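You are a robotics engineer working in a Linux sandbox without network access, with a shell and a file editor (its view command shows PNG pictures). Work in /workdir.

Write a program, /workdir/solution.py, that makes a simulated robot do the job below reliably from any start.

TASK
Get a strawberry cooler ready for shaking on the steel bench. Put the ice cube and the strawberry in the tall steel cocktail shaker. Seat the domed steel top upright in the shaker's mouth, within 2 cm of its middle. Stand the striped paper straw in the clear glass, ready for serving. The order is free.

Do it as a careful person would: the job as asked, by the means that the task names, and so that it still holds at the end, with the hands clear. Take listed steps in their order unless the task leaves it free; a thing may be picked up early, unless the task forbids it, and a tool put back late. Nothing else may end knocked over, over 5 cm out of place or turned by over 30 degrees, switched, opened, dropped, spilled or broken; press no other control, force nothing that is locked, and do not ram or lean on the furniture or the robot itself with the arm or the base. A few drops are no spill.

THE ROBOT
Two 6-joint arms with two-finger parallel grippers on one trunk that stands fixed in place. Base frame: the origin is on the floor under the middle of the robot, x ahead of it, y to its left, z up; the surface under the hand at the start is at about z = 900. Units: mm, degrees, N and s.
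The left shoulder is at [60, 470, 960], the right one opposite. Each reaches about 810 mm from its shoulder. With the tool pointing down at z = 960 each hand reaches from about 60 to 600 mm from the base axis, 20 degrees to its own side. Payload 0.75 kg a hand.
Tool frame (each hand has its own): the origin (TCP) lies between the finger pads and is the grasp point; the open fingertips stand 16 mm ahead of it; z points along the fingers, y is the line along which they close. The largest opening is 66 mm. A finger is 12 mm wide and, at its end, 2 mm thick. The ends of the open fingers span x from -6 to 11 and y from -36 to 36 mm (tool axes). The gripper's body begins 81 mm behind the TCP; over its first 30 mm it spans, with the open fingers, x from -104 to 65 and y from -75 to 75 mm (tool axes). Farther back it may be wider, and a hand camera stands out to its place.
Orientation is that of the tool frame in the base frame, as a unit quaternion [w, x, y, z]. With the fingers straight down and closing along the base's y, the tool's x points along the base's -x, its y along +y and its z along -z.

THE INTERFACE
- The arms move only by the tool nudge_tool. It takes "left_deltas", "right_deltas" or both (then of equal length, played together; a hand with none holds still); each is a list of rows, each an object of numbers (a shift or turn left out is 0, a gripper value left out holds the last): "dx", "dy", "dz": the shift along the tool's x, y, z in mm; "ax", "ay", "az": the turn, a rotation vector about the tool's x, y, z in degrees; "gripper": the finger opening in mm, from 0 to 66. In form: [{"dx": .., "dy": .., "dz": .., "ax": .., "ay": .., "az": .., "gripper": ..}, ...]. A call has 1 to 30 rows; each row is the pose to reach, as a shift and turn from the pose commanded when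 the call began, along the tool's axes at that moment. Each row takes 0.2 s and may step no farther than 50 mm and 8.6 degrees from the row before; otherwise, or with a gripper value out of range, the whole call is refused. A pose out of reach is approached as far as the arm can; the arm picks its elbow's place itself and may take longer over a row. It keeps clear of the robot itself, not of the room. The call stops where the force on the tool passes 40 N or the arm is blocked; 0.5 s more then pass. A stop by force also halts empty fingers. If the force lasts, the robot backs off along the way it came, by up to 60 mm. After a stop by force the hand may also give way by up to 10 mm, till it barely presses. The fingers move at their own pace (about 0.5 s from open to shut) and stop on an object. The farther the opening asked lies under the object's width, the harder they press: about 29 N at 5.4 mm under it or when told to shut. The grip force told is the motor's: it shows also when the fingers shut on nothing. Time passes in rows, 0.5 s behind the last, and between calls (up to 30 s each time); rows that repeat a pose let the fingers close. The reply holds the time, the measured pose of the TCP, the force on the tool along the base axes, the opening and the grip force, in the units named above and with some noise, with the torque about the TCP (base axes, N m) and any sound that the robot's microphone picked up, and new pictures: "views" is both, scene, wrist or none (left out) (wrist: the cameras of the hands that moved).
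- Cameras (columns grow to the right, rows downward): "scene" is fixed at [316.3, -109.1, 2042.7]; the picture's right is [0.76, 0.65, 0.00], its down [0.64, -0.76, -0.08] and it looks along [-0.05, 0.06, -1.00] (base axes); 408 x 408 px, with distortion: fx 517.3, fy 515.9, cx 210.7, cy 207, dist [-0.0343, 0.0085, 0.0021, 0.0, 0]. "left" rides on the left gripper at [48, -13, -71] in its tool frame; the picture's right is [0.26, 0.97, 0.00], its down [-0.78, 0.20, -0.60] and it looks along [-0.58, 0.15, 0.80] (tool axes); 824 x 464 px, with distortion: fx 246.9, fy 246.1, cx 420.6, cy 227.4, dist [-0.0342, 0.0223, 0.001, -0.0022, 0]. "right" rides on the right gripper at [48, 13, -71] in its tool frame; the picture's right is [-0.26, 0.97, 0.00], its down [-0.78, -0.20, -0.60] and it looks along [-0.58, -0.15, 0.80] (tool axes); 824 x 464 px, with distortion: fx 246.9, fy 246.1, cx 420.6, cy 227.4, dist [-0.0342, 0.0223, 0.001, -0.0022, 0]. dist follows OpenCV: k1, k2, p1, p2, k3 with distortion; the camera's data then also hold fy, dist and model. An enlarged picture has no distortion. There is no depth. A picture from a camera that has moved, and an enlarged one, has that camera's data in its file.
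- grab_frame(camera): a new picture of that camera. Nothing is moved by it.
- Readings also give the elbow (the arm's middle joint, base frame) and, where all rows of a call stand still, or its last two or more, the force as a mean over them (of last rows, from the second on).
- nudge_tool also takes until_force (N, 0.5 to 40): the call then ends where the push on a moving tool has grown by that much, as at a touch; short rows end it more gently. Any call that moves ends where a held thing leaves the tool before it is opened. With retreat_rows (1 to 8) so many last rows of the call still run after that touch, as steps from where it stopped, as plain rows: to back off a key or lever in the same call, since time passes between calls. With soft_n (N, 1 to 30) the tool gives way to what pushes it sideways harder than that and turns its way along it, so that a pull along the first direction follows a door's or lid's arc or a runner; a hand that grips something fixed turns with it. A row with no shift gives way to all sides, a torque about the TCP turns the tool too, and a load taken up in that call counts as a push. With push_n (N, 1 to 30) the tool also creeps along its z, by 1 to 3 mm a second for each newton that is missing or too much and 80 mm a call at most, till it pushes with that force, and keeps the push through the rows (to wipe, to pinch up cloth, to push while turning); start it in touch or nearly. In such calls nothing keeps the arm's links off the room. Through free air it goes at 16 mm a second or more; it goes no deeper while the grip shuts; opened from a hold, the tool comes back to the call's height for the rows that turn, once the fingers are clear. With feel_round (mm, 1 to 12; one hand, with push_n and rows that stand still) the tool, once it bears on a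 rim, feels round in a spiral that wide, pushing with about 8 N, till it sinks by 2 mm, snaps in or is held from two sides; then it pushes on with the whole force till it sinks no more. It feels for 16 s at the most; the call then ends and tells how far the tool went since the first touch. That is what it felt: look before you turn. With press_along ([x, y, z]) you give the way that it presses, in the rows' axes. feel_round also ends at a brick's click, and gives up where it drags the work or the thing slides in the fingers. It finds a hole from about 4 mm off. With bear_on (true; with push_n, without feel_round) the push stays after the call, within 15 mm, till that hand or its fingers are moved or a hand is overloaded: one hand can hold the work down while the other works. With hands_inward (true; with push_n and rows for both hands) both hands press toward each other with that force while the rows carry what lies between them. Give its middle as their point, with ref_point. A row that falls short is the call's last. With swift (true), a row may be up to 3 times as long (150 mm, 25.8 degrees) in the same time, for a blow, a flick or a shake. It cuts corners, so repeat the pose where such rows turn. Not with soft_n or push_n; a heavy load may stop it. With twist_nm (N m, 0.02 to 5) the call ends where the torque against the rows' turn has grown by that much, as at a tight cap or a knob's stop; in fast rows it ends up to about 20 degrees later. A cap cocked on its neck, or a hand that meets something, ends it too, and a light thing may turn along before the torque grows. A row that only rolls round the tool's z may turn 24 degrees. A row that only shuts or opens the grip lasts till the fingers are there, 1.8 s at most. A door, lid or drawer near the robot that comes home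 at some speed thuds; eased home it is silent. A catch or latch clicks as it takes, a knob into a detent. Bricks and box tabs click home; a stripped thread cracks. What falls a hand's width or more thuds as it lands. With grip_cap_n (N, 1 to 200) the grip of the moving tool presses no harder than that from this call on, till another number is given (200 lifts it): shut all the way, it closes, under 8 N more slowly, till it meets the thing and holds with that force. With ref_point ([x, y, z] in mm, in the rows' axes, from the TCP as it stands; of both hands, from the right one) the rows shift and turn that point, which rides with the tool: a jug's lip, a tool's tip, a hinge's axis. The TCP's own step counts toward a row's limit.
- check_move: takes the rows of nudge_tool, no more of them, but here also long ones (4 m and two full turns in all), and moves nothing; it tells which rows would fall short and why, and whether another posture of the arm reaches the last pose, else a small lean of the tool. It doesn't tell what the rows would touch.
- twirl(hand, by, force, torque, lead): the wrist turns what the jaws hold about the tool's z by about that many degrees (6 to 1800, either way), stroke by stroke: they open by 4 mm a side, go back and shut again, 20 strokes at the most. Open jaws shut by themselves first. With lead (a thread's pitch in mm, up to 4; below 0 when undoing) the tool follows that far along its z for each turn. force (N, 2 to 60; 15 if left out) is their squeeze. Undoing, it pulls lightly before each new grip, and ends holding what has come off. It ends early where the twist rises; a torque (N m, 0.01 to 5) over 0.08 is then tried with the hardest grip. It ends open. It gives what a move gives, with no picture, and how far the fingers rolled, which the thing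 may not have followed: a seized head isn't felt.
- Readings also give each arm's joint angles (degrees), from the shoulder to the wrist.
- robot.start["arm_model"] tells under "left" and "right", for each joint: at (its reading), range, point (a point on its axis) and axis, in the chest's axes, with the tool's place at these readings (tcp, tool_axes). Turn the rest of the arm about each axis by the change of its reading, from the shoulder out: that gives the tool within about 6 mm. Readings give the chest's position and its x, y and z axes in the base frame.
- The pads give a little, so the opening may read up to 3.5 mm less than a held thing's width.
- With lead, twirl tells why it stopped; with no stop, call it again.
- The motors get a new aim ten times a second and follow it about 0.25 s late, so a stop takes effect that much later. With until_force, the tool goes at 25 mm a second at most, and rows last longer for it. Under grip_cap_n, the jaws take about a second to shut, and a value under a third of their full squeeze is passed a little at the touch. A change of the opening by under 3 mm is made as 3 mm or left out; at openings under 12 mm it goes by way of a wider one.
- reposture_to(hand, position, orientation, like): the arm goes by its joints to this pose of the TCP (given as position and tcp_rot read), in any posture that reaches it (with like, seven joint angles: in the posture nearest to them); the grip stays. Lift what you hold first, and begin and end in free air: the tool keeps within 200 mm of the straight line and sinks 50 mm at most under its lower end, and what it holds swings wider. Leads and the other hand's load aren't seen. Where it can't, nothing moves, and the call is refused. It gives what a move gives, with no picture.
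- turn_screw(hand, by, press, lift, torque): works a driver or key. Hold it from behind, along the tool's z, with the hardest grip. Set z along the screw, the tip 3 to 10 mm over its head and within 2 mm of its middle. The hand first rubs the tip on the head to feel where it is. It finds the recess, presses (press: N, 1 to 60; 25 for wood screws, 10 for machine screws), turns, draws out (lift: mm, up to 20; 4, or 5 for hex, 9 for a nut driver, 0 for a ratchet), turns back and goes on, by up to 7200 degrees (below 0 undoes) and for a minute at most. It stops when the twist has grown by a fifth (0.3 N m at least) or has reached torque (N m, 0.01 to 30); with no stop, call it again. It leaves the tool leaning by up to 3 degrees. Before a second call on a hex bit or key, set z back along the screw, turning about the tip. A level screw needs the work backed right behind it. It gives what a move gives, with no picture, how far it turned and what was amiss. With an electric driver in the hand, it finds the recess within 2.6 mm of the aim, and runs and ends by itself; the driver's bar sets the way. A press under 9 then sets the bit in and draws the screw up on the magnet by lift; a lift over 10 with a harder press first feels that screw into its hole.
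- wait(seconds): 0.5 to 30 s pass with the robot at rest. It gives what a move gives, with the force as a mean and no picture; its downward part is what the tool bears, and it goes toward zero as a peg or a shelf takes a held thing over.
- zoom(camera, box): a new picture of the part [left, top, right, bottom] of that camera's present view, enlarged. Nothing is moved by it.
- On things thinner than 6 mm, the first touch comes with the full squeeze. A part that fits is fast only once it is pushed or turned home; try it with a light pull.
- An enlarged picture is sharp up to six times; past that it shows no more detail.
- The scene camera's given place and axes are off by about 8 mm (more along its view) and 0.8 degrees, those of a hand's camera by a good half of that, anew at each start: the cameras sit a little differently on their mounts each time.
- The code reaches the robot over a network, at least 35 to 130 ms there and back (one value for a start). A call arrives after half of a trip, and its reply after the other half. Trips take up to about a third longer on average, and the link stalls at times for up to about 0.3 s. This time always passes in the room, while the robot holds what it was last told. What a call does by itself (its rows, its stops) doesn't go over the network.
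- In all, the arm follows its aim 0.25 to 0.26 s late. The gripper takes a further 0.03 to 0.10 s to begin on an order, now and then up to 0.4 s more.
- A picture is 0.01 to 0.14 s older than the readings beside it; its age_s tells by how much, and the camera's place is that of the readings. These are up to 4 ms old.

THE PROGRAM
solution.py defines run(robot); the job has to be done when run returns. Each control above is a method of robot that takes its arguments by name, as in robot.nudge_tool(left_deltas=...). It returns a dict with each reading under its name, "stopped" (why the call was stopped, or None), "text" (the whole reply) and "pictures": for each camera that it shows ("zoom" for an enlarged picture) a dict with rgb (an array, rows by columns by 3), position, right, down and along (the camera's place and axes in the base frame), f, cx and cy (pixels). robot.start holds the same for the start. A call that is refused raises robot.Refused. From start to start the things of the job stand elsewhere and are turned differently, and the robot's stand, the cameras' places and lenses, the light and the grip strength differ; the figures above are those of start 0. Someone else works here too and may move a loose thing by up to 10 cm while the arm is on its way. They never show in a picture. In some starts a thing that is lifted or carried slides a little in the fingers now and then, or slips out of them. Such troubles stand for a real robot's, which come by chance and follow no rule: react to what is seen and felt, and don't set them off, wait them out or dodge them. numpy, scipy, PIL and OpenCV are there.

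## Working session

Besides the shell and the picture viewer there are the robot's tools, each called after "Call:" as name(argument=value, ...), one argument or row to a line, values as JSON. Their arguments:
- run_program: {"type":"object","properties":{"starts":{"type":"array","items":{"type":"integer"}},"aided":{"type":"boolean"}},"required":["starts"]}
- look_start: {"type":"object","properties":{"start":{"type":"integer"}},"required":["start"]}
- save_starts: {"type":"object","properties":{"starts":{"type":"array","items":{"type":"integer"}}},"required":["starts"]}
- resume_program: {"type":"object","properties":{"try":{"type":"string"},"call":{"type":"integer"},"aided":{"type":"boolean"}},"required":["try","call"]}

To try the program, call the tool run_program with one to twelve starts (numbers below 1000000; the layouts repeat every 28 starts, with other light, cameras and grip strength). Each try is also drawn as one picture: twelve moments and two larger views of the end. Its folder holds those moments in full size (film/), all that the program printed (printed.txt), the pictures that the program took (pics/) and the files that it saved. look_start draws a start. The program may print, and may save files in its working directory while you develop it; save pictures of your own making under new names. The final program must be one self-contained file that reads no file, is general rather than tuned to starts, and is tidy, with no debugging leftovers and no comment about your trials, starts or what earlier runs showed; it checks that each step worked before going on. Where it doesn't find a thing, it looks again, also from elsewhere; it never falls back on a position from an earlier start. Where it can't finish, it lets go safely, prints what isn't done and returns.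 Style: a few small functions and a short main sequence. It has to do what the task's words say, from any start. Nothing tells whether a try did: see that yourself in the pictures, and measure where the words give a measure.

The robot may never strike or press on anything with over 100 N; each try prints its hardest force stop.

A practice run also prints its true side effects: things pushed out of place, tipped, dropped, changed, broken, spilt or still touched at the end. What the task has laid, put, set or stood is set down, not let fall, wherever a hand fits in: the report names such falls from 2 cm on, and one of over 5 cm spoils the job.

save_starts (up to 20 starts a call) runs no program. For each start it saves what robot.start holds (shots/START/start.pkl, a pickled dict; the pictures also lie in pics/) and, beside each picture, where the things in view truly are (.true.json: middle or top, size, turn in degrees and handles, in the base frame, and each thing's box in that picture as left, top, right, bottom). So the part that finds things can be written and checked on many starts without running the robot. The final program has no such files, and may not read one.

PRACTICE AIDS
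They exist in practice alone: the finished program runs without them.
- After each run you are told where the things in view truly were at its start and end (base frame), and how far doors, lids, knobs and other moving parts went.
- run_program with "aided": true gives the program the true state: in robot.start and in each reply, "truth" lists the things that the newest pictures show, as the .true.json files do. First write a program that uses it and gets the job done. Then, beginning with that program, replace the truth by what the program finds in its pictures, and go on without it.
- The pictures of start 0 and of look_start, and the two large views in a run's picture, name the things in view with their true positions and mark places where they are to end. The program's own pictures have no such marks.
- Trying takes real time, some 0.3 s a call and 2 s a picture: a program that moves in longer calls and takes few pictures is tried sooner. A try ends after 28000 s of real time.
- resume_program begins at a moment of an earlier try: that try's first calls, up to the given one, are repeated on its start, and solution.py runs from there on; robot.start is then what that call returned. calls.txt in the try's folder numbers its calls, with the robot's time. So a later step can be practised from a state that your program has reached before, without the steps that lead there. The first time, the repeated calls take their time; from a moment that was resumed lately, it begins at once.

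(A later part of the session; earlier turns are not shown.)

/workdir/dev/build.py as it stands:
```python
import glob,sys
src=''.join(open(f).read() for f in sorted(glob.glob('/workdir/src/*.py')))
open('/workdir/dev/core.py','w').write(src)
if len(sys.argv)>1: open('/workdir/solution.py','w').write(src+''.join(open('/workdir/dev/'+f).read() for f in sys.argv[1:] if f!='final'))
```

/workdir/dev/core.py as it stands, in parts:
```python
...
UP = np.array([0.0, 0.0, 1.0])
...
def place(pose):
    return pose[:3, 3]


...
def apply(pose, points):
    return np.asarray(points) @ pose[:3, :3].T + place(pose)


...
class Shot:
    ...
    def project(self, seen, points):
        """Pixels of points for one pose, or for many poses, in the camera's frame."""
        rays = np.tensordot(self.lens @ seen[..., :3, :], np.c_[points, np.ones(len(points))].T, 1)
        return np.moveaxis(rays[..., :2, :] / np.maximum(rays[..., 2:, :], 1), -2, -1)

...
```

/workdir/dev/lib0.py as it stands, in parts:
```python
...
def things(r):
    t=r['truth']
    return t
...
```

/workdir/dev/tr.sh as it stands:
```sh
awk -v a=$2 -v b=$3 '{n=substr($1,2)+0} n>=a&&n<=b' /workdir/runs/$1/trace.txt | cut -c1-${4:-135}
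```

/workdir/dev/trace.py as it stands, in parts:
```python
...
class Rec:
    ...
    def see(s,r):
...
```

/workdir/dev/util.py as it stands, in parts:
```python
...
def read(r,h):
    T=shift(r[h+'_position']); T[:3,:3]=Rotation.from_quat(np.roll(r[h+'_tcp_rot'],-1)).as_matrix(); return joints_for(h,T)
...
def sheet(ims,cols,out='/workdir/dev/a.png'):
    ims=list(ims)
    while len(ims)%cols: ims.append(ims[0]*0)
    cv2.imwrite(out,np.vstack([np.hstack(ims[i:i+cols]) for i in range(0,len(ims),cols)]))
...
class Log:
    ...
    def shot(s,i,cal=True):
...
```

Call:
run_program(
  starts=[5,6,8,10,12,14,17,22],
  aided=true,
)

```text
start 5: the program ran to its end; ended at 771 s after 334 calls; force stops 0; side effects: none; picture: runs/037_start5/film.png
truly, at the start (base frame, mm): ice cube middle [264.0, -289.0, 912.0], turned 61.0 degrees; cocktail shaker middle [437.0, -84.0, 971.0], turned -86.0 degrees; hulled strawberry middle [304.0, -79.0, 916.0], turned 142.0 degrees; shaker top middle [316.0, -198.0, 946.0], turned 6.0 degrees; paper straw middle [321.0, 10.0, 904.0], turned -92.0 degrees; water glass top [385.0, 127.0, 912.0], turned 51.0 degrees; probe thermometer middle [447.0, 401.0, 909.0], turned -92.0 degrees; mini oven temperature dial middle [567.0, -544.0, 1093.0], turned to 0.0 degrees (shut 0.0, open 270.0); microwave door middle [558.0, 314.0, 1051.0], turned to 0.0 degrees (shut 0.0, open 100.0); mini oven timer dial middle [567.0, -544.0, 994.0], turned to 0.0 degrees (shut 0.0, open 270.0); mini oven door middle [588.0, -324.0, 1044.0], turned to -0.0 degrees (shut 0.0, open 88.0); water glass middle [385.0, 127.0, 949.0], turned 51.0 degrees; soup bowl middle [404.0, 803.0, 926.0], turned -91.0 degrees
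truly, at the end (base frame, mm): cocktail shaker middle [437.0, -84.0, 971.0], turned -86.0 degrees; shaker top middle [438.0, -84.0, 1078.0], turned 21.0 degrees; paper straw middle [362.0, 146.0, 998.0], turned 62.0 degrees; water glass top [385.0, 127.0, 912.0], turned 51.0 degrees; probe thermometer middle [447.0, 401.0, 909.0], turned -92.0 degrees; microwave door middle [558.0, 314.0, 1051.0], turned to 0.0 degrees (shut 0.0, open 100.0); mini oven temperature dial middle [567.0, -544.0, 1093.0], turned to 0.0 degrees (shut 0.0, open 270.0); mini oven door middle [588.0, -324.0, 1044.0], turned to -0.0 degrees (shut 0.0, open 88.0); water glass middle [385.0, 127.0, 949.0], turned 51.0 degrees; mini oven timer dial middle [567.0, -544.0, 994.0], turned to 0.0 degrees (shut 0.0, open 270.0); microwave time dial middle [525.0, 70.0, 1057.0], turned to 0.0 degrees (shut 0.0, open 330.0)
truly, parts that move: mini oven temperature dial turns from 0 (shut) to 270 (open) degrees: 0 at the start, 0 to 0 on the way, 0 at the end; microwave door turns from 0 (shut) to 100 (open) degrees: 0 at the start, 0 to 0 on the way, 0 at the end; mini oven timer dial turns from 0 (shut) to 270 (open) degrees: 0 at the start, 0 to 0 on the way, 0 at the end; mini oven door turns from 0 (shut) to 88 (open) degrees: -0 at the start, -0 to -0 on the way, -0 at the end; microwave time dial turns from 0 (shut) to 330 (open) degrees: 0 at the start, 0 to 0 on the way, 0 at the end; microwave stop button slides from 0 (shut) to 2 (open) mm: -0 at the start, -0 to -0 on the way, -0 at the end; microwave start button slides from 0 (shut) to 2 (open) mm: -0 at the start, -0 to -0 on the way, -0 at the end; microwave turntable turns from 0 (shut) to 90 (open) degrees: 0 at the start, 0 to 0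 on the way, 0 at the end
trouble: the strawberry was not seen in the shaker
trouble: the strawberry was not found
trouble: the strawberry was not found
trouble: the strawberry was not found
not done: put the strawberry in the shaker

start 6: the program ran to its end; ended at 1030 s after 408 calls; force stops 0; side effects: none; picture: runs/037_start6/film.png
truly, at the start (base frame, mm): ice cube middle [393.0, -133.0, 912.0], turned -23.0 degrees; cocktail shaker middle [474.0, -89.0, 971.0], turned 174.0 degrees; hulled strawberry middle [335.0, -110.0, 916.0], turned -89.0 degrees; shaker top middle [463.0, -260.0, 946.0], turned 46.0 degrees; paper straw middle [326.0, 27.0, 904.0], turned -85.0 degrees; water glass top [422.0, 185.0, 912.0], turned 78.0 degrees; probe thermometer middle [406.0, 430.0, 909.0], turned -85.0 degrees; microwave door middle [526.0, 357.0, 1051.0], turned to 0.0 degrees (shut 0.0, open 100.0); mini oven temperature dial middle [635.0, -495.0, 1093.0], turned to 0.0 degrees (shut 0.0, open 270.0); mini oven timer dial middle [635.0, -495.0, 994.0], turned to 0.0 degrees (shut 0.0, open 270.0); water glass middle [422.0, 185.0, 949.0], turned 78.0 degrees; mini oven door middle [630.0, -274.0, 1044.0], turned to -0.0 degrees (shut 0.0, open 88.0); soup bowl middle [317.0, 824.0, 926.0], turned -84.0 degrees; microwave time dial middle [522.0, 111.0, 1057.0], turned to 0.0 degrees (shut 0.0, open 330.0)
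truly, at the end (base frame, mm): ice cube middle [471.0, -77.0, 916.0], turned 107.0 degrees; cocktail shaker middle [474.0, -89.0, 971.0], turned 174.0 degrees; hulled strawberry middle [478.0, -100.0, 923.0], turned 47.0 degrees; shaker top middle [582.0, -358.0, 946.0], turned 54.0 degrees; paper straw middle [393.0, 193.0, 999.0], turned 75.0 degrees; water glass top [422.0, 185.0, 912.0], turned 78.0 degrees; probe thermometer middle [406.0, 430.0, 909.0], turned -85.0 degrees; microwave door middle [526.0, 357.0, 1051.0], turned to 0.0 degrees (shut 0.0, open 100.0); water glass middle [422.0, 185.0, 949.0], turned 78.0 degrees; mini oven temperature dial middle [635.0, -495.0, 1093.0], turned to 0.0 degrees (shut 0.0, open 270.0); microwave time dial middle [522.0, 111.0, 1057.0], turned to 0.0 degrees (shut 0.0, open 330.0); mini oven door middle [630.0, -274.0, 1044.0], turned to -0.0 degrees (shut 0.0, open 88.0); mini oven timer dial middle [635.0, -495.0, 994.0], turned to 0.0 degrees (shut 0.0, open 270.0); microwave stop button middle [529.0, 133.0, 950.0], slid to -0.0 (shut 0.0, open 2.0)
truly, parts that move: microwave door turns from 0 (shut) to 100 (open) degrees: 0 at the start, 0 to 0 on the way, 0 at the end; mini oven temperature dial turns from 0 (shut) to 270 (open) degrees: 0 at the start, 0 to 0 on the way, 0 at the end; mini oven timer dial turns from 0 (shut) to 270 (open) degrees: 0 at the start, 0 to 0 on the way, 0 at the end; mini oven door turns from 0 (shut) to 88 (open) degrees: -0 at the start, -0 to -0 on the way, -0 at the end; microwave time dial turns from 0 (shut) to 330 (open) degrees: 0 at the start, 0 to 0 on the way, 0 at the end; microwave stop button slides from 0 (shut) to 2 (open) mm: -0 at the start, -0 to -0 on the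 way, -0 at the end; microwave start button slides from 0 (shut) to 2 (open) mm: -0 at the start, -0 to -0 on the way, -0 at the end; microwave turntable turns from 0 (shut) to 90 (open) degrees: 0 at the start, 0 to 0 on the way, 0 at the end
trouble: the strawberry was not seen in the shaker
trouble: the strawberry was not found
trouble: the strawberry was not found
trouble: the strawberry was not found
not done: put the strawberry in the shaker
trouble: the right arm stopped in row 8 (right hand): the held thing left the tool; the commanded pose is now the measured one
trouble: the top was not found
trouble: the top was not found
trouble: the top was not found
not done: seat the top

start 8: the program ran to its end; ended at 706 s after 303 calls; force stops 18, the hardest at 45 N; side effects: shaker was pushed out of place; shaker lid is still touched; picture: runs/037_start8/film.png
truly, at the start (base frame, mm): ice cube middle [434.0, -204.0, 912.0], turned 176.0 degrees; cocktail shaker middle [518.0, -133.0, 971.0], turned -13.0 degrees; hulled strawberry middle [423.0, -135.0, 916.0], turned 30.0 degrees; shaker top middle [465.0, -365.0, 946.0], turned 158.0 degrees; paper straw middle [414.0, 17.0, 904.0], turned -95.0 degrees; water glass top [477.0, 95.0, 912.0], turned 172.0 degrees; probe thermometer middle [560.0, 402.0, 909.0], turned -95.0 degrees; mini oven temperature dial middle [632.0, -548.0, 1093.0], turned to 0.0 degrees (shut 0.0, open 270.0); mini oven timer dial middle [632.0, -548.0, 994.0], turned to 0.0 degrees (shut 0.0, open 270.0); mini oven door middle [664.0, -330.0, 1044.0], turned to -0.0 degrees (shut 0.0, open 88.0); microwave door middle [666.0, 310.0, 1051.0], turned to 0.0 degrees (shut 0.0, open 100.0)
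truly, at the end (base frame, mm): cocktail shaker middle [506.0, -315.0, 976.0], turned -41.0 degrees; shaker top middle [478.0, -346.0, 1075.0], turned 141.0 degrees; paper straw middle [414.0, 17.0, 904.0], turned -95.0 degrees; water glass top [477.0, 95.0, 912.0], turned 172.0 degrees; mini oven door middle [664.0, -330.0, 1044.0], turned to -0.0 degrees (shut 0.0, open 88.0); mini oven temperature dial middle [632.0, -548.0, 1093.0], turned to 0.0 degrees (shut 0.0, open 270.0); mini oven timer dial middle [632.0, -548.0, 994.0], turned to 0.0 degrees (shut 0.0, open 270.0); microwave door middle [666.0, 310.0, 1051.0], turned to 0.0 degrees (shut 0.0, open 100.0); water glass middle [477.0, 95.0, 949.0], turned 172.0 degrees; microwave time dial middle [621.0, 68.0, 1057.0], turned to 0.0 degrees (shut 0.0, open 330.0)
truly, parts that move: mini oven temperature dial turns from 0 (shut) to 270 (open) degrees: 0 at the start, 0 to 0 on the way, 0 at the end; mini oven timer dial turns from 0 (shut) to 270 (open) degrees: 0 at the start, 0 to 0 on the way, 0 at the end; mini oven door turns from 0 (shut) to 88 (open) degrees: -0 at the start, -0 to -0 on the way, -0 at the end; microwave door turns from 0 (shut) to 100 (open) degrees: 0 at the start, 0 to 0 on the way, 0 at the end; microwave time dial turns from 0 (shut) to 330 (open) degrees: 0 at the start, 0 to 0 on the way, 0 at the end; microwave start button slides from 0 (shut) to 2 (open) mm: -0 at the start, -0 to -0 on the way, -0 at the end; microwave stop button slides from 0 (shut) to 2 (open) mm: -0 at the start, -0 to -0 on the way, -0 at the end; microwave turntable turns from 0 (shut) to 90 (open) degrees: 0 at the start, 0 to 0 on the way, 0 at the end
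trouble: the strawberry was not seen in the shaker
trouble: the strawberry was not found
trouble: the strawberry was not found
trouble: the strawberry was not found
not done: put the strawberry in the shaker
trouble: the shaker was not found
trouble: the right arm is blocked
trouble: the right arm is blocked
trouble: the right arm is blocked
not done: seat the top
trouble: the right arm is blocked
trouble: the right arm is blocked
trouble: the right arm is blocked
trouble: the right arm is blocked
not done: stand the straw in the glass
trouble: the right arm is blocked
trouble: the right arm is blocked
not done: take the hands clear

start 10: the program ran to its end; ended at 711 s after 299 calls; force stops 0; side effects: none; picture: runs/037_start10/film.png
truly, at the start (base frame, mm): ice cube middle [327.0, -143.0, 912.0], turned 128.0 degrees; cocktail shaker middle [433.0, -130.0, 971.0], turned 95.0 degrees; hulled strawberry middle [287.0, -62.0, 916.0], turned -65.0 degrees; shaker top middle [331.0, -285.0, 946.0], turned -168.0 degrees; paper straw middle [312.0, 51.0, 904.0], turned -89.0 degrees; water glass top [358.0, 193.0, 912.0], turned -74.0 degrees; probe thermometer middle [416.0, 449.0, 909.0], turned -89.0 degrees; microwave door middle [531.0, 368.0, 1051.0], turned to 0.0 degrees (shut 0.0, open 100.0); mini oven temperature dial middle [587.0, -489.0, 1093.0], turned to 0.0 degrees (shut 0.0, open 270.0); mini oven timer dial middle [587.0, -489.0, 994.0], turned to 0.0 degrees (shut 0.0, open 270.0); water glass middle [358.0, 193.0, 949.0], turned -74.0 degrees; mini oven door middle [596.0, -268.0, 1044.0], turned to -0.0 degrees (shut 0.0, open 88.0); microwave time dial middle [512.0, 123.0, 1057.0], turned to 0.0 degrees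 (shut 0.0, open 330.0); microwave stop button middle [520.0, 145.0, 950.0], slid to -0.0 (shut 0.0, open 2.0); soup bowl middle [351.0, 847.0, 926.0], turned -87.0 degrees
truly, at the end (base frame, mm): cocktail shaker middle [434.0, -130.0, 971.0], turned 95.0 degrees; shaker top middle [434.0, -130.0, 1078.0], turned -160.0 degrees; paper straw middle [385.0, 178.0, 999.0], turned 78.0 degrees; water glass top [358.0, 193.0, 912.0], turned -74.0 degrees; probe thermometer middle [416.0, 449.0, 909.0], turned -89.0 degrees; microwave door middle [531.0, 368.0, 1051.0], turned to 0.0 degrees (shut 0.0, open 100.0); water glass middle [358.0, 193.0, 949.0], turned -74.0 degrees; mini oven temperature dial middle [587.0, -489.0, 1093.0], turned to 0.0 degrees (shut 0.0, open 270.0); mini oven door middle [596.0, -268.0, 1044.0], turned to -0.0 degrees (shut 0.0, open 88.0); mini oven timer dial middle [587.0, -489.0, 994.0], turned to 0.0 degrees (shut 0.0, open 270.0); microwave time dial middle [512.0, 123.0, 1057.0], turned to 0.0 degrees (shut 0.0, open 330.0); microwave stop button middle [520.0, 145.0, 950.0], slid to -0.0 (shut 0.0, open 2.0)
truly, parts that move: microwave door turns from 0 (shut) to 100 (open) degrees: 0 at the start, 0 to 0 on the way, 0 at the end; mini oven temperature dial turns from 0 (shut) to 270 (open) degrees: 0 at the start, 0 to 0 on the way, 0 at the end; mini oven timer dial turns from 0 (shut) to 270 (open) degrees: 0 at the start, 0 to 0 on the way, 0 at the end; mini oven door turns from 0 (shut) to 88 (open) degrees: -0 at the start, -0 to -0 on the way, -0 at the end; microwave time dial turns from 0 (shut) to 330 (open) degrees: 0 at the start, 0 to 0 on the way, 0 at the end; microwave stop button slides from 0 (shut) to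 2 (open) mm: -0 at the start, -0 to -0 on the way, -0 at the end; microwave start button slides from 0 (shut) to 2 (open) mm: -0 at the start, -0 to -0 on the way, -0 at the end; microwave turntable turns from 0 (shut) to 90 (open) degrees: 0 at the start, 0 to 0 on the way, 0 at the end
trouble: the strawberry was not seen in the shaker
trouble: the strawberry was not found
trouble: the strawberry was not found
trouble: the strawberry was not found
not done: put the strawberry in the shaker

start 12: the program ran to its end; ended at 822 s after 310 calls; force stops 0; side effects: none; picture: runs/037_start12/film.png
truly, at the start (base frame, mm): ice cube middle [289.0, -159.0, 912.0], turned -119.0 degrees; cocktail shaker middle [361.0, -56.0, 971.0], turned -98.0 degrees; hulled strawberry middle [286.0, -58.0, 916.0], turned 7.0 degrees; shaker top middle [335.0, -336.0, 946.0], turned 80.0 degrees; paper straw middle [289.0, 21.0, 904.0], turned -89.0 degrees; water glass top [366.0, 150.0, 912.0], turned 175.0 degrees; probe thermometer middle [398.0, 418.0, 909.0], turned -89.0 degrees; mini oven temperature dial middle [558.0, -521.0, 1093.0], turned to 0.0 degrees (shut 0.0, open 270.0); microwave door middle [512.0, 336.0, 1051.0], turned to 0.0 degrees (shut 0.0, open 100.0); mini oven timer dial middle [558.0, -521.0, 994.0], turned to 0.0 degrees (shut 0.0, open 270.0); mini oven door middle [570.0, -301.0, 1044.0], turned to -0.0 degrees (shut 0.0, open 88.0); water glass middle [366.0, 150.0, 949.0], turned 175.0 degrees; soup bowl middle [338.0, 817.0, 926.0], turned -88.0 degrees; microwave time dial middle [490.0, 91.0, 1057.0], turned to 0.0 degrees (shut 0.0, open 330.0)
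truly, at the end (base frame, mm): cocktail shaker middle [361.0, -63.0, 971.0], turned -97.0 degrees; shaker top middle [361.0, -63.0, 1078.0], turned 98.0 degrees; paper straw middle [383.0, -9.0, 904.0], turned 89.0 degrees; water glass top [366.0, 150.0, 912.0], turned 175.0 degrees; probe thermometer middle [398.0, 418.0, 909.0], turned -89.0 degrees; microwave door middle [512.0, 336.0, 1051.0], turned to 0.0 degrees (shut 0.0, open 100.0); mini oven temperature dial middle [558.0, -521.0, 1093.0], turned to 0.0 degrees (shut 0.0, open 270.0); mini oven door middle [570.0, -301.0, 1044.0], turned to -0.0 degrees (shut 0.0, open 88.0); water glass middle [366.0, 150.0, 949.0], turned 175.0 degrees; mini oven timer dial middle [558.0, -521.0, 994.0], turned to 0.0 degrees (shut 0.0, open 270.0); microwave time dial middle [490.0, 91.0, 1057.0], turned to 0.0 degrees (shut 0.0, open 330.0); microwave stop button middle [499.0, 113.0, 950.0], slid to -0.0 (shut 0.0, open 2.0)
truly, parts that move: mini oven temperature dial turns from 0 (shut) to 270 (open) degrees: 0 at the start, 0 to 0 on the way, 0 at the end; microwave door turns from 0 (shut) to 100 (open) degrees: 0 at the start, 0 to 0 on the way, 0 at the end; mini oven timer dial turns from 0 (shut) to 270 (open) degrees: 0 at the start, 0 to 0 on the way, 0 at the end; mini oven door turns from 0 (shut) to 88 (open) degrees: -0 at the start, -0 to -0 on the way, -0 at the end; microwave time dial turns from 0 (shut) to 330 (open) degrees: 0 at the start, 0 to 0 on the way, 0 at the end; microwave stop button slides from 0 (shut) to 2 (open) mm: -0 at the start, -0 to -0 on the way, -0 at the end; microwave start button slides from 0 (shut) to 2 (open) mm: -0 at the start, -0 to -0 on the way, -0 at the end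; microwave turntable turns from 0 (shut) to 90 (open) degrees: 0 at the start, 0 to 0 on the way, 0 at the end
trouble: the strawberry was not seen in the shaker
trouble: the strawberry was not found
trouble: the strawberry was not found
trouble: the strawberry was not found
not done: put the strawberry in the shaker
trouble: there is no clear way to the straw
trouble: there is no clear way to the straw
trouble: there is no clear way to the straw
trouble: there is no clear way to the straw
not done: stand the straw in the glass

start 14: the program ran to its end; ended at 699 s after 304 calls; force stops 0; side effects: none; picture: runs/037_start14/film.png
truly, at the start (base frame, mm): ice cube middle [389.0, -231.0, 912.0], turned -56.0 degrees; cocktail shaker middle [418.0, -54.0, 971.0], turned -119.0 degrees; hulled strawberry middle [311.0, -54.0, 916.0], turned -57.0 degrees; shaker top middle [476.0, -331.0, 946.0], turned -56.0 degrees; paper straw middle [334.0, 53.0, 904.0], turned -89.0 degrees; water glass top [388.0, 115.0, 912.0], turned 5.0 degrees; probe thermometer middle [444.0, 449.0, 909.0], turned -89.0 degrees; microwave door middle [558.0, 366.0, 1051.0], turned to 0.0 degrees (shut 0.0, open 100.0); mini oven temperature dial middle [602.0, -491.0, 1093.0], turned to 0.0 degrees (shut 0.0, open 270.0); mini oven timer dial middle [602.0, -491.0, 994.0], turned to 0.0 degrees (shut 0.0, open 270.0); mini oven door middle [614.0, -270.0, 1044.0], turned to -0.0 degrees (shut 0.0, open 88.0); water glass middle [388.0, 115.0, 949.0], turned 5.0 degrees; microwave time dial middle [535.0, 122.0, 1057.0], turned to 0.0 degrees (shut 0.0, open 330.0)
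truly, at the end (base frame, mm): cocktail shaker middle [477.0, -123.0, 971.0], turned -122.0 degrees; shaker top middle [477.0, -123.0, 1078.0], turned -19.0 degrees; paper straw middle [365.0, 135.0, 999.0], turned 67.0 degrees; water glass top [388.0, 115.0, 912.0], turned 5.0 degrees; probe thermometer middle [444.0, 449.0, 909.0], turned -89.0 degrees; microwave door middle [558.0, 366.0, 1051.0], turned to 0.0 degrees (shut 0.0, open 100.0); mini oven temperature dial middle [602.0, -491.0, 1093.0], turned to 0.0 degrees (shut 0.0, open 270.0); water glass middle [388.0, 115.0, 949.0], turned 5.0 degrees; mini oven timer dial middle [602.0, -491.0, 994.0], turned to 0.0 degrees (shut 0.0, open 270.0); mini oven door middle [614.0, -270.0, 1044.0], turned to -0.0 degrees (shut 0.0, open 88.0); microwave time dial middle [535.0, 122.0, 1057.0], turned to 0.0 degrees (shut 0.0, open 330.0); microwave stop button middle [544.0, 144.0, 950.0], slid to -0.0 (shut 0.0, open 2.0)
truly, parts that move: microwave door turns from 0 (shut) to 100 (open) degrees: 0 at the start, 0 to 0 on the way, 0 at the end; mini oven temperature dial turns from 0 (shut) to 270 (open) degrees: 0 at the start, 0 to 0 on the way, 0 at the end; mini oven timer dial turns from 0 (shut) to 270 (open) degrees: 0 at the start, 0 to 0 on the way, 0 at the end; mini oven door turns from 0 (shut) to 88 (open) degrees: -0 at the start, -0 to -0 on the way, -0 at the end; microwave time dial turns from 0 (shut) to 330 (open) degrees: 0 at the start, 0 to 0 on the way, 0 at the end; microwave start button slides from 0 (shut) to 2 (open) mm: -0 at the start, -0 to -0 on the way, -0 at the end; microwave stop button slides from 0 (shut) to 2 (open) mm: -0 at the start, -0 to -0 on the way, -0 at the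 end; microwave turntable turns from 0 (shut) to 90 (open) degrees: 0 at the start, 0 to 0 on the way, 0 at the end
trouble: the strawberry was not seen in the shaker
trouble: the strawberry was not found
trouble: the strawberry was not found
trouble: the strawberry was not found
not done: put the strawberry in the shaker

start 17: the program ran to its end; ended at 703 s after 300 calls; force stops 0; side effects: none; picture: runs/037_start17/film.png
truly, at the start (base frame, mm): ice cube middle [450.0, -252.0, 912.0], turned 134.0 degrees; cocktail shaker middle [508.0, -4.0, 971.0], turned -173.0 degrees; hulled strawberry middle [426.0, -20.0, 916.0], turned -113.0 degrees; shaker top middle [523.0, -254.0, 946.0], turned 5.0 degrees; paper straw middle [357.0, 51.0, 904.0], turned -85.0 degrees; water glass top [437.0, 164.0, 912.0], turned -16.0 degrees; probe thermometer middle [437.0, 454.0, 909.0], turned -85.0 degrees; microwave door middle [557.0, 380.0, 1051.0], turned to 0.0 degrees (shut 0.0, open 100.0); mini oven temperature dial middle [665.0, -471.0, 1093.0], turned to 0.0 degrees (shut 0.0, open 270.0); mini oven timer dial middle [665.0, -471.0, 994.0], turned to 0.0 degrees (shut 0.0, open 270.0); water glass middle [437.0, 164.0, 949.0], turned -16.0 degrees; microwave time dial middle [552.0, 134.0, 1057.0], turned to 0.0 degrees (shut 0.0, open 330.0); mini oven door middle [660.0, -251.0, 1044.0], turned to -0.0 degrees (shut 0.0, open 88.0)
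truly, at the end (base frame, mm): cocktail shaker middle [508.0, -5.0, 971.0], turned -173.0 degrees; shaker top middle [508.0, -4.0, 1079.0], turned 49.0 degrees; paper straw middle [408.0, 172.0, 998.0], turned 61.0 degrees; water glass top [437.0, 164.0, 912.0], turned -16.0 degrees; probe thermometer middle [437.0, 454.0, 909.0], turned -85.0 degrees; microwave door middle [557.0, 380.0, 1051.0], turned to 0.0 degrees (shut 0.0, open 100.0); water glass middle [437.0, 164.0, 949.0], turned -16.0 degrees; microwave time dial middle [552.0, 134.0, 1057.0], turned to 0.0 degrees (shut 0.0, open 330.0); mini oven temperature dial middle [665.0, -471.0, 1093.0], turned to 0.0 degrees (shut 0.0, open 270.0); microwave stop button middle [560.0, 157.0, 950.0], slid to -0.0 (shut 0.0, open 2.0)
truly, parts that move: microwave door turns from 0 (shut) to 100 (open) degrees: 0 at the start, 0 to 0 on the way, 0 at the end; mini oven temperature dial turns from 0 (shut) to 270 (open) degrees: 0 at the start, 0 to 0 on the way, 0 at the end; mini oven timer dial turns from 0 (shut) to 270 (open) degrees: 0 at the start, 0 to 0 on the way, 0 at the end; microwave time dial turns from 0 (shut) to 330 (open) degrees: 0 at the start, 0 to 0 on the way, 0 at the end; mini oven door turns from 0 (shut) to 88 (open) degrees: -0 at the start, -0 to -0 on the way, -0 at the end; microwave start button slides from 0 (shut) to 2 (open) mm: -0 at the start, -0 to -0 on the way, -0 at the end; microwave stop button slides from 0 (shut) to 2 (open) mm: -0 at the start, -0 to -0 on the way, -0 at the end; microwave turntable turns from 0 (shut) to 90 (open) degrees: 0 at the start, 0 to 0 on the way, 0 at the end
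trouble: the strawberry was not seen in the shaker
trouble: the strawberry was not found
trouble: the strawberry was not found
trouble: the strawberry was not found
not done: put the strawberry in the shaker

start 22: the program ran to its end; ended at 789 s after 366 calls; force stops 0; side effects: none; picture: runs/037_start22/film.png
truly, at the start (base frame, mm): ice cube middle [503.0, -298.0, 912.0], turned 46.0 degrees; cocktail shaker middle [602.0, -129.0, 971.0], turned -62.0 degrees; hulled strawberry middle [443.0, -169.0, 916.0], turned -154.0 degrees; shaker top middle [609.0, -360.0, 946.0], turned 21.0 degrees; paper straw middle [489.0, 16.0, 904.0], turned -93.0 degrees; water glass top [540.0, 161.0, 912.0], turned -40.0 degrees; probe thermometer middle [625.0, 404.0, 909.0], turned -93.0 degrees; mini oven temperature dial middle [720.0, -544.0, 1093.0], turned to 0.0 degrees (shut 0.0, open 270.0)
truly, at the end (base frame, mm): cocktail shaker middle [599.0, -140.0, 971.0], turned -61.0 degrees; shaker top middle [598.0, -139.0, 1079.0], turned 21.0 degrees; paper straw middle [513.0, 168.0, 1000.0], turned 83.0 degrees; water glass top [540.0, 161.0, 912.0], turned -40.0 degrees; probe thermometer middle [625.0, 404.0, 909.0], turned -93.0 degrees; water glass middle [540.0, 161.0, 949.0], turned -40.0 degrees
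truly, parts that move: mini oven temperature dial turns from 0 (shut) to 270 (open) degrees: 0 at the start, 0 to 0 on the way, 0 at the end; mini oven door turns from 0 (shut) to 88 (open) degrees: -0 at the start, -0 to -0 on the way, -0 at the end; microwave time dial turns from 0 (shut) to 330 (open) degrees: 0 at the start, 0 to 0 on the way, 0 at the end; mini oven timer dial turns from 0 (shut) to 270 (open) degrees: 0 at the start, 0 to 0 on the way, 0 at the end; microwave start button slides from 0 (shut) to 2 (open) mm: -0 at the start, -0 to -0 on the way, -0 at the end; microwave stop button slides from 0 (shut) to 2 (open) mm: -0 at the start, -0 to -0 on the way, -0 at the end; microwave door turns from 0 (shut) to 100 (open) degrees: 0 at the start, 0 to 0 on the way, 0 at the end; microwave turntable turns from 0 (shut) to 90 (open) degrees: 0 at the start, 0 to 0 on the way, 0 at the end
trouble: the strawberry was not seen in the shaker
trouble: the strawberry was not found
trouble: the strawberry was not found
trouble: the strawberry was not found
not done: put the strawberry in the shaker
```

```bash
cd /workdir && cat > dev/ev.sh <<'E'
# notable events of runs
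for d in /workdir/runs/$1*; do echo "== $(basename $d)"; grep -E "${2:-LOST|TROUBLE|SLID|truth moved|STOP}" $d/trace.txt | grep -v "${3:-zzz}" | sed -E 's/ +/ /g; s/\.0([],])/\1/g; s/\[ /[/g' | cut -c1-120 | head -${4:-14}; done
E
sh dev/ev.sh 037 "" "strawberry was"; grep -h "shows" runs/037*/trace.txt | cut -d' ' -f4- | tr '\n' ';'
```

```text
== 037_start10
[54 157s] SLID ice [1.3 2.3 -2.9] in tool [-1. 1. 3.6] tilt 0 grip 23.50 10.00
[63 169s] SLID ice [-4. -4. -116.7] in tool [54.6 1.5 103.2] tilt 90 grip 31.30 0.00
[90 213s] truth moved ice [437, -123, 916] [433, -128, 916] 90
[90 213s] SLID strawberry [-16.4 -2.4 -95.7] in tool [51.8 10.8 81.4] tilt 109 grip 37.10 0.00
[239 601s] SLID top [-2.2 -2.5 -1.1] in tool [3.4 -0.4 -1. ] tilt 0 grip 66.10 0.10
[279 669s] SLID straw [7.5 -4. 22.7] in tool [24. 1.2 2.9] tilt 15 grip 7.20 3.70
[285 678s] SLID straw [2.3 -7.3 -10.5] in tool [-9. 6.1 7.1] tilt 32 grip 24.10 0.10
== 037_start12
[51 150s] SLID ice [0.4 3. -2.2] in tool [-1.4 1.1 3.3] tilt 0 grip 23.40 7.90
[61 163s] SLID ice [-15.8 -8.3 -112.7] in tool [62.9 6.2 95. ] tilt 90 grip 31.50 0.10
[90 209s] truth moved ice [354, -55, 916] [349, -51, 916] 90
[90 209s] SLID strawberry [5.3 -20.3 -97.1] in tool [51.3 -16.8 83.3] tilt 49 grip 36.90 0.10
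[241 592s] truth moved ice [350, -51, 917] [347, -58, 916] 90
[241 592s] truth moved shaker [364, -55, 972] [359, -63, 971] 0
[241 592s] truth moved strawberry [375, -67, 934] [372, -75, 933] 49
[285 657s] truth moved straw [289, 21, 904] [383, -9, 904] 90
[286 657s] LOST straw [107] score 0.03 vis 1.00 err [-92.3 30.7 0.4]
[309 808s] TROUBLE there is no clear way to the straw
[309 808s] TROUBLE there is no clear way to the straw
[309 808s] TROUBLE there is no clear way to the straw
[309 808s] TROUBLE there is no clear way to the straw
== 037_start14
[16 43s] truth moved shaker [418, -54, 971] [476, -124, 971] 0
[61 163s] SLID ice [-17.5 -4.5 -120.5] in tool [81.1 10.7 90.2] tilt 90 grip 31.50 0.10
[88 205s] truth moved ice [466, -119, 916] [466, -114, 917] 86
[88 205s] SLID strawberry [10. -12.7 -109.9] in tool [66.3 -15.8 87.7] tilt 57 grip 36.80 0.10
[235 579s] truth moved shaker [476, -123, 971] [478, -121, 972] 2
[239 584s] SLID top [-3.5 -0. -0. ] in tool [2.1 2.1 -1.9] tilt 0 grip 66.00 0.20
[290 667s] SLID straw [-0.4 7.9 -13.1] in tool [-13. -6.8 -4.5] tilt 32 grip 24.20 0.00
== 037_start17
[58 157s] SLID ice [-8.9 -2.2 -128.9] in tool [109.7 6.3 68. ] tilt 0 grip 31.80 0.10
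[79 198s] SLID strawberry [2.6 2. 1.4] in tool [-3. -0.1 1.8] tilt 19 grip 29.00 3.30
[86 205s] truth moved ice [505, -1, 916] [498, 3, 916] 1
[86 205s] SLID strawberry [7.3 -14. -112.7] in tool [94.2 -15.3 61.9] tilt 52 grip 37.00 0.00
[286 672s] SLID straw [-4.7 -0.4 -12.6] in tool [-12.7 1.9 -4.2] tilt 33 grip 24.40 0.00
== 037_start22
[62 161s] SLID ice [-0.3 -7.4 -129.1] in tool [108.2 -6. 70.6] tilt 90 grip 31.30 0.10
[84 204s] truth moved strawberry [443, -169, 916] [445, -171, 916] 0
[85 205s] SLID strawberry [2.1 -2.5 1.5] in tool [-0.5 -3.2 -1.4] tilt 0 grip 28.90 4.00
[97 222s] truth moved ice [611, -133, 916] [616, -132, 917] 94
[97 222s] SLID strawberry [-24.1 -4.9 -109.8] in tool [103.1 8.6 44.4] tilt 57 grip 37.00 0.00
[251 607s] truth moved ice [617, -132, 917] [615, -137, 916] 92
[251 607s] truth moved shaker [603, -129, 971] [602, -135, 971] 0
[251 607s] truth moved strawberry [588, -126, 931] [587, -133, 931] 63
[279 646s] SLID top [2.8 1.3 2.1] in tool [-3.2 -0.2 1.9] tilt 5 grip 44.20 29.60
[280 647s] truth moved ice [616, -137, 917] [613, -143, 916] 93
[280 647s] truth moved shaker [604, -133, 972] [599, -140, 971] 0
[280 647s] truth moved strawberry [588, -132, 932] [584, -139, 930] 63
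[303 679s] SLID top [-0.6 -0.1 1. ] in tool [-0.6 0.2 -0.9] tilt 2 grip 44.20 29.90
[348 751s] SLID straw [-4.3 4.4 21.9] in tool [19.5 -3.3 -11.3] tilt 14 grip 7.30 3.60
== 037_start5
[43 137s] LOST glass [18] score 0.20 vis 0.53 err [0.6 -0.8 0.2]
[64 176s] SLID ice [0.1 3. -2.4] in tool [-0.6 1.9 3.4] tilt 16 grip 23.70 8.90
[72 184s] SLID ice [-14.7 -3.2 -124.1] in tool [80.9 9.3 94.8] tilt 90 grip 31.40 0.10
[82 206s] truth moved strawberry [304, -79, 916] [330, -125, 916] 0
[83 206s] LOST strawberry [32] score 0.02 vis 1.00 err [-24. 46.8 0.4]
[100 239s] SLID strawberry [0.4 -4. 0.2] in tool [-2.9 -1. 2.7] tilt 0 grip 28.90 4.30
[111 253s] truth moved ice [430, -78, 916] [425, -75, 917] 86
[111 253s] SLID strawberry [2. -4.1 -113.3] in tool [89.9 -0.9 69.2] tilt 86 grip 36.60 0.00
[265 650s] SLID top [-1.6 -3.6 -1.5] in tool [3.8 -1.4 -1.2] tilt 0 grip 65.90 0.10
[315 730s] SLID straw [-4.6 5.8 22.2] in tool [22.2 -2.5 -7. ] tilt 15 grip 7.40 2.60
[320 738s] SLID straw [-2. 4.4 -13.1] in tool [-13. -3. -4.] tilt 33 grip 24.40 0.10
== 037_start6
[47 166s] truth moved top [463, -260, 946] [507, -318, 946] 0
[50 169s] LOST top [21] score 0.07 vis 0.64 err [-43. 58.2 1.3]
[73 208s] SLID ice [2.1 2.2 -2.1] in tool [-1.2 -0.2 3.4] tilt 5 grip 23.40 9.90
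[82 219s] SLID ice [-9. -5.1 -125. ] in tool [80.1 3.9 96.5] tilt 90 grip 31.50 0.10
[108 260s] truth moved ice [472, -85, 916] [471, -77, 916] 90
[108 260s] SLID strawberry [-2.8 -20.2 -120.7] in tool [84.2 -10.5 88.3] tilt 17 grip 37.10 0.10
[237 613s] STOP stopped in row 8 (right hand): the held thing left the tool; the commanded pose is now the measured one
[237 613s] TROUBLE the right arm stopped in row 8 (right hand): the held thing left the tool; the commanded pose is now 
[238 614s] SLID top [74.9 -45.5 -174. ] in tool [102.9 -84.3 142.2] tilt 0 grip 20.00 0.00
[275 718s] TROUBLE the top was not found
[311 824s] TROUBLE the top was not found
[347 924s] TROUBLE the top was not found
[394 999s] SLID straw [-3.3 -0.5 -12. ] in tool [-12.1 1.4 -2.9] tilt 32 grip 24.40 0.00
== 037_start8
[16 41s] truth moved shaker [518, -133, 971] [531, -220, 971] 0
[70 180s] SLID ice [-8.7 -12. -121.1] in tool [81.6 -3.8 90.6] tilt 178 grip 31.40 0.10
[101 226s] SLID strawberry [-9.4 -4.3 -100.2] in tool [66. 3.1 76. ] tilt 108 grip 37.00 0.00
[102 228s] truth moved strawberry [530, -216, 940] [531, -213, 940] 108
[251 600s] truth moved strawberry [531, -213, 941] [531, -216, 941] 108
[252 601s] truth moved strawberry [531, -216, 941] [524, -231, 941] 107
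[253 603s] truth moved ice [530, -218, 917] [530, -221, 916] 179
[253 603s] truth moved strawberry [524, -231, 941] [523, -234, 940] 108
[254 604s] truth moved ice [530, -221, 916] [531, -222, 934] 179
[254 604s] truth moved shaker [532, -222, 971] [533, -223, 989] 1
[254 604s] truth moved strawberry [523, -234, 940] [525, -235, 958] 108
[255 606s] truth moved ice [531, -222, 934] [520, -226, 950] 177
[255 606s] truth moved shaker [533, -223, 989] [524, -226, 1004] 3
[255 606s] truth moved strawberry [525, -235, 958] [514, -238, 974] 107
ice 25 True 2.91 0.09;strawberry 34 False 1.89 0.75;ice 25 True 3.22 0.16;strawberry 34 False 3.56 0.55;ice 25 True 3.05 0.10;strawberry 34 False 3.51 0.65;ice 25 True 3.03 0.09;strawberry 34 False 3.50 0.64;ice 25 True 3.30 0.08;strawberry 34 False 3.59 0.63;ice 30 True 3.20 0.49;strawberry 43 False 3.72 0.67;ice 33 True 3.14 0.19;strawberry 42 False 3.38 0.49;ice 28 True 3.32 0.56;strawberry 37 False 2.96 0.82;
```

```bash
cd /workdir && cat > dev/inside.py <<'E'
from util import *
import re
rows=[[],[]]
for d in sorted(glob.glob('/workdir/runs/%s*'%sys.argv[1])):
    L=Log(d); t=open(d+'/trace.txt').read()
    for k,n in enumerate(('ice','strawberry')):
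        ids=re.findall(r'shows %s (\d+)'%n,t)
        if not ids: rows[k].append(np.zeros((160,160,3),np.uint8)); continue
        sh=L.shot(int(ids[0])); fl=place(sh.things['shaker'])+UP*15; c=sh.project(sh.view,[fl])[0]; k_=160/(110*sh.lens[0,0]/apply(sh.view,fl)[2])
        A=np.array([[k_,0,80-k_*c[0]],[0,k_,80-k_*c[1]]]); im=cv2.warpAffine(np.ascontiguousarray(sh.rgb[...,::-1]),A,(160,160))
        for a in np.arange(0,6.3,.3): cv2.circle(im,tuple((sh.project(sh.view,[fl+28*np.array([np.cos(a),np.sin(a),0])])[0]*k_+A[:,2]).astype(int).tolist()),0,(0,255,0))
        rows[k].append(im)
sheet(sum(rows,[]),len(rows[0]))
E
python3 dev/inside.py 037
```

```text
(no output)
```

View /workdir/dev/a.png

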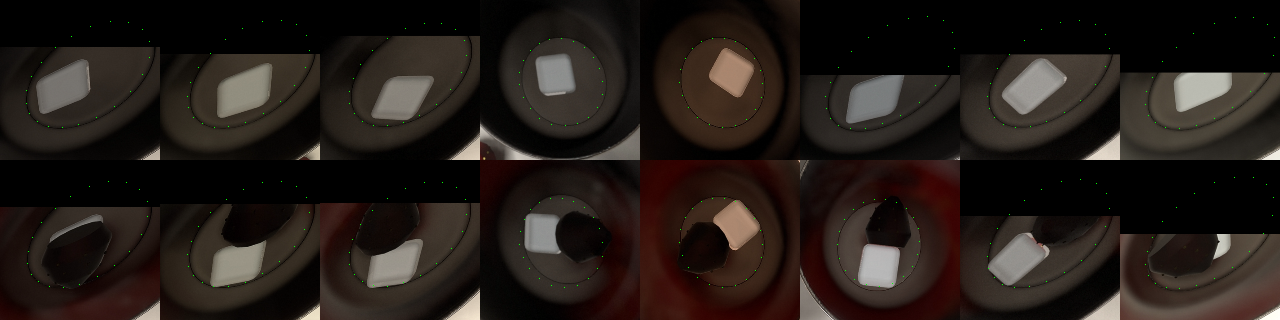

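```bash
cd /workdir && f() { sh dev/tr.sh $1 $2 $3 170 | grep -v "truth moved [is][ct]\|plan to look" | sed -E 's/ +/ /g; s/\.0([],])/\1/g; s/\[ /[/g' | cut -c1-125; }; f 037_start6 230 244; echo; f 037_start8 236 272
```

```text
[230 604s] move right [497. -326. 991.] h40 l45 off [0.9 0.6 -0.8] [-12.1, -3.7, -1.1]
[231 604s] confirm top [93] score 0.64 vis 0.60 err [-1. 0.5 0.1]
[232 606s] move right [505. -319. 980.] h40 l45 off [0.1 -0.1 0.7] [-12.6, -3.6, 0]
[233 606s] confirm top [94] score 0.65 vis 0.57 err [-1.6 0.3 0.2]
[234 607s] grip right 0 -> 45.10 21.20
[235 609s] move right [506. -319. 993.] h40 l45 off [0.6 1.1 -6.1] [5.9, -0.1, -6.7]
[236 610s] move right [506. -319. 1021.] h40 l45 off [-0.7 0.6 -3.4] [1.1, 0.6, -10.5]
[236 610s] plan onto the shaker 0.23
[237 613s] STOP stopped in row 8 (right hand): the held thing left the tool; the commanded pose is now the measured one
[237 613s] TROUBLE the right arm stopped in row 8 (right hand): the held thing left the tool; the commanded pose is now the m
[238 614s] SLID top [74.9 -45.5 -174. ] in tool [102.9 -84.3 142.2] tilt 0 grip 20.00 0.00
[238 614s] grip right 20.00 -> 20.00 0.00
[239 616s] move right [475. -342. 1197.] h40 l45 off [-3. -1.1 5.1] [6.9, 1.6, 0]
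[240 618s] grip right 66 -> 66.00 0.00
[241 622s] travel right [331. -198. 1190.] h-10 l0 off [-1.1 1.8 2. ] cost 71.61
[242 622s] find top [95] score 0.29 vis 1.00 err [-11. -5.3 0.5]
[243 626s] travel right [203. -176. 1120.] h60 l55 off [0.6 1.1 -9.2] cost 60.70
[244 626s] find top [95, 96] score 0.27 vis 1.65 err [-18.1 456.7 0.6]

[237 583s] travel left [280. -74. 1139.] h-31 l65 off [-0.5 0.6 -4.3] cost 9.41
[239 583s] pinpoint shaker [91, 93, 95] score 0.82 [527.9 -222.9 899.5] tilt [0. 0.] err [1.1 -1.5 -0.5] 0
[239 583s] pinpoint top [91, 93, 95] score 0.60 [528.5 -222.8 1057.9] tilt [0. -0.8] err [1.7 -1. 0.4] 0
[239 583s] confirm shaker [91, 93, 95] score 0.82 vis 2.00 err [1.5 -2. -0.5]
[240 585s] move right [527. -222. 1132.] h29 l35 off [0. 0.4 0.1] [20.9, 9.3, 9.4]
[245 592s] move right [527. -222. 1127.] h29 l35 off [1. -0.6 -0.1] [-15.9, -6.6, -10.5]
[246 593s] press [527. -222. 1123.] h29 l35 off [0.7 -0.8 -0.4] [19.3, 10.7, 7.7] true [0. -1. 117.] tilts 1 0
[247 594s] press [527. -222. 1119.] h29 l35 off [0.2 -1. 3.3] [18.5, 8, 9.5] true [0. -1. 116.] tilts 2 0
[248 596s] press [527. -222. 1115.] h29 l35 off [2.7 -0. 6.3] [10.4, 4.3, 18] true [2. -1. 116.] tilts 2 0
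[249 597s] press [527. -222. 1111.] h29 l35 off [3.2 0.2 9.8] [11.6, 5.9, 19.4] true [3. -1. 116.] tilts 3 0
[250 598s] press [527. -222. 1107.] h29 l35 off [3.1 -0.2 13.3] [12, 4.9, 21.7] true [2. 0. 115.] tilts 3 1
[251 600s] press [527. -222. 1103.] h29 l35 off [3. -0.2 16.7] [10.4, 5.4, 22.1] true [2. 0. 115.] tilts 3 1
[252 601s] press [527. -222. 1099.] h29 l35 off [2.6 -0.4 20. ] [10.6, 4.3, 23.1] true [1. -1. 114.] tilts 4 1
[254 604s] truth moved shaker [532, -222, 971] [533, -223, 989] 1
[254 604s] move right [528. -221. 1135.] h29 l37 off [1.3 -0.1 -2.4] [-17, -9, -14.5]
[254 604s] plan onto the shaker 0.58
[255 606s] truth moved shaker [533, -223, 989] [524, -226, 1004] 3
[255 606s] travel right [527. -222. 1148.] h29 l35 off [-0.6 -0.8 -0.6] cost 13.80
[256 607s] truth moved shaker [524, -226, 1004] [523, -224, 991] 3
[257 608s] truth moved shaker [523, -224, 991] [525, -225, 993] 3
[257 608s] move right [527. -222. 1139.] h29 l35 off [0.1 0.3 -3.1] [17, 9.5, 5.5]
[258 614s] travel left [483. 62. 1139.] h-81 l65 off [2.3 2.2 0.2] cost 9.68
[261 617s] travel left [377. 1. 1187.] h-56 l55 off [-3.5 0.5 -4.8] cost 9.62
[264 620s] travel left [281. -75. 1139.] h-31 l65 off [0.1 -0.3 -6.4] cost 9.43
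[266 620s] pinpoint shaker [97, 99, 101] score 0.24 [530.6 -239.6 900.3] tilt [-0.1 0. ] err [9.7 -12.2 -21.7] 3
[266 620s] pinpoint top [97, 99, 101] score 0.53 [522.9 -226. 1053.8] tilt [3.8 1.1] err [1.1 -2.8 -1.8] 5
[266 620s] LOST shaker [97, 99, 101] score 0.24 vis 2.03 err [10.6 -12.7 -21.5]
[267 625s] travel left [323. 188. 1190.] h10 l0 off [-2.1 1.1 0.9] cost 77.33
[268 625s] find shaker [102] score 0.37 vis 0.62 err [-236.2 372. -22. ]
[269 629s] travel left [277. 77. 1120.] h-60 l55 off [3. -0.8 -1.4] cost 56.91
[270 629s] find shaker [102, 103] score 0.46 vis 0.99 err [55.5 -77.2 -21.7]
[271 634s] travel left [452. 237. 1120.] h-100 l55 off [0.9 2.1 11.9] cost 11.92
[272 634s] find shaker [102, 103, 104] score 0.30 vis 1.66 err [19.3 -126.1 -22. ]
```

```bash
cd /workdir && cat > dev/press.py <<'E'
import re,glob,sys
for pat in sys.argv[1:]:
  for d in sorted(glob.glob('/workdir/runs/%s*'%pat)):
    out=''
    for l in open(d+'/trace.txt'):
        v=[[float(x) for x in re.findall(r'-?[\d.]+',g)] for g in re.findall(r'\[([^]]*)\]',l)]
        if 'pinpoint shaker' in l: es=v[-1]
        if 'pinpoint top' in l:
            if '|' in out: print(out)
            out='%s@%d see(%.1f %.1f %.1f)'%(d.split('/')[-1].replace('_start','.'),v[0][0],*[a-b for a,b in zip(v[-1],es)])
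        if '] press' in l:
            if '|' not in out: out+=' '+re.search(r'h-?\d+ l\d+',l)[0]
            out+=' |%.1f %.1f>%d %d %d t%s'%(*v[2][:2],*v[4][:2],v[4][2]-107,''.join(l.split()[-2:]))
    if '|' in out: print(out)
E
python3 dev/press.py 026 037 | cut -c1-215; cat > dev/t.py <<'E'
from util import *
for d in sorted(glob.glob('/workdir/runs/037*')):
    L=Log(d); i=[i for i,(k,kw,r) in enumerate(L.calls) if kw.get('right_deltas',[{}])[0].get('gripper')==0 and kw['grip_cap_n']==200][0]
    print(d[-7:],[(r['right_grip_width'],r['right_finger_force']) for k,kw,r in L.calls[i:i+4]])
E
python3 dev/t.py
```

```text
026.1@262 see(0.0 0.2 0.5) h39 l35 |1.5 -0.8>1 -1 10 t20 |0.3 -1.3>0 -2 10 t10 |1.0 0.1>1 -1 9 t20 |2.2 0.1>1 -1 9 t20 |2.0 0.1>1 -1 9 t20 |1.7 -0.1>1 -1 9 t20 |2.2 0.2>1 -1 9 t20
026.1@301 see(0.4 -0.2 -0.1) h50 l38 |0.3 -1.0>1 -1 11 t10 |0.7 -1.1>1 -1 9 t10 |0.7 0.5>0 1 7 t10 |0.8 0.7>0 1 3 t11 |-0.4 -0.1>0 0 1 t10
start10 [(45.2, 33.0), (45.2, 32.9), (45.2, 32.6), (44.4, 30.2)]
start12 [(44.4, 33.3), (44.4, 32.9), (44.4, 33.1), (44.4, 33.2)]
start14 [(45.2, 29.3), (45.2, 28.8), (45.2, 29.1), (45.2, 28.6)]
start17 [(45.0, 19.7), (45.0, 19.8), (45.0, 19.7), (45.0, 20.3)]
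start22 [(44.2, 30.2), (44.2, 30.1), (44.2, 30.1), (44.2, 29.9)]
_start5 [(45.1, 32.7), (45.1, 32.7), (45.1, 33.5), (45.1, 32.7)]
_start6 [(45.1, 21.2), (45.1, 21.1), (45.1, 21.0), (0.0, 16.2)]
_start8 [(45.3, 33.0), (45.3, 33.3), (45.3, 33.2), (45.1, 31.9)]Traceback (most recent call last):
  File "/workdir/dev/press.py", line 6, in <module>
    v=[[float(x) for x in re.findall(r'-?[\d.]+',g)] for g in re.findall(r'\[([^]]*)\]',l)]
        ~~~~~^^^
ValueError: could not convert string to float: '...'
```

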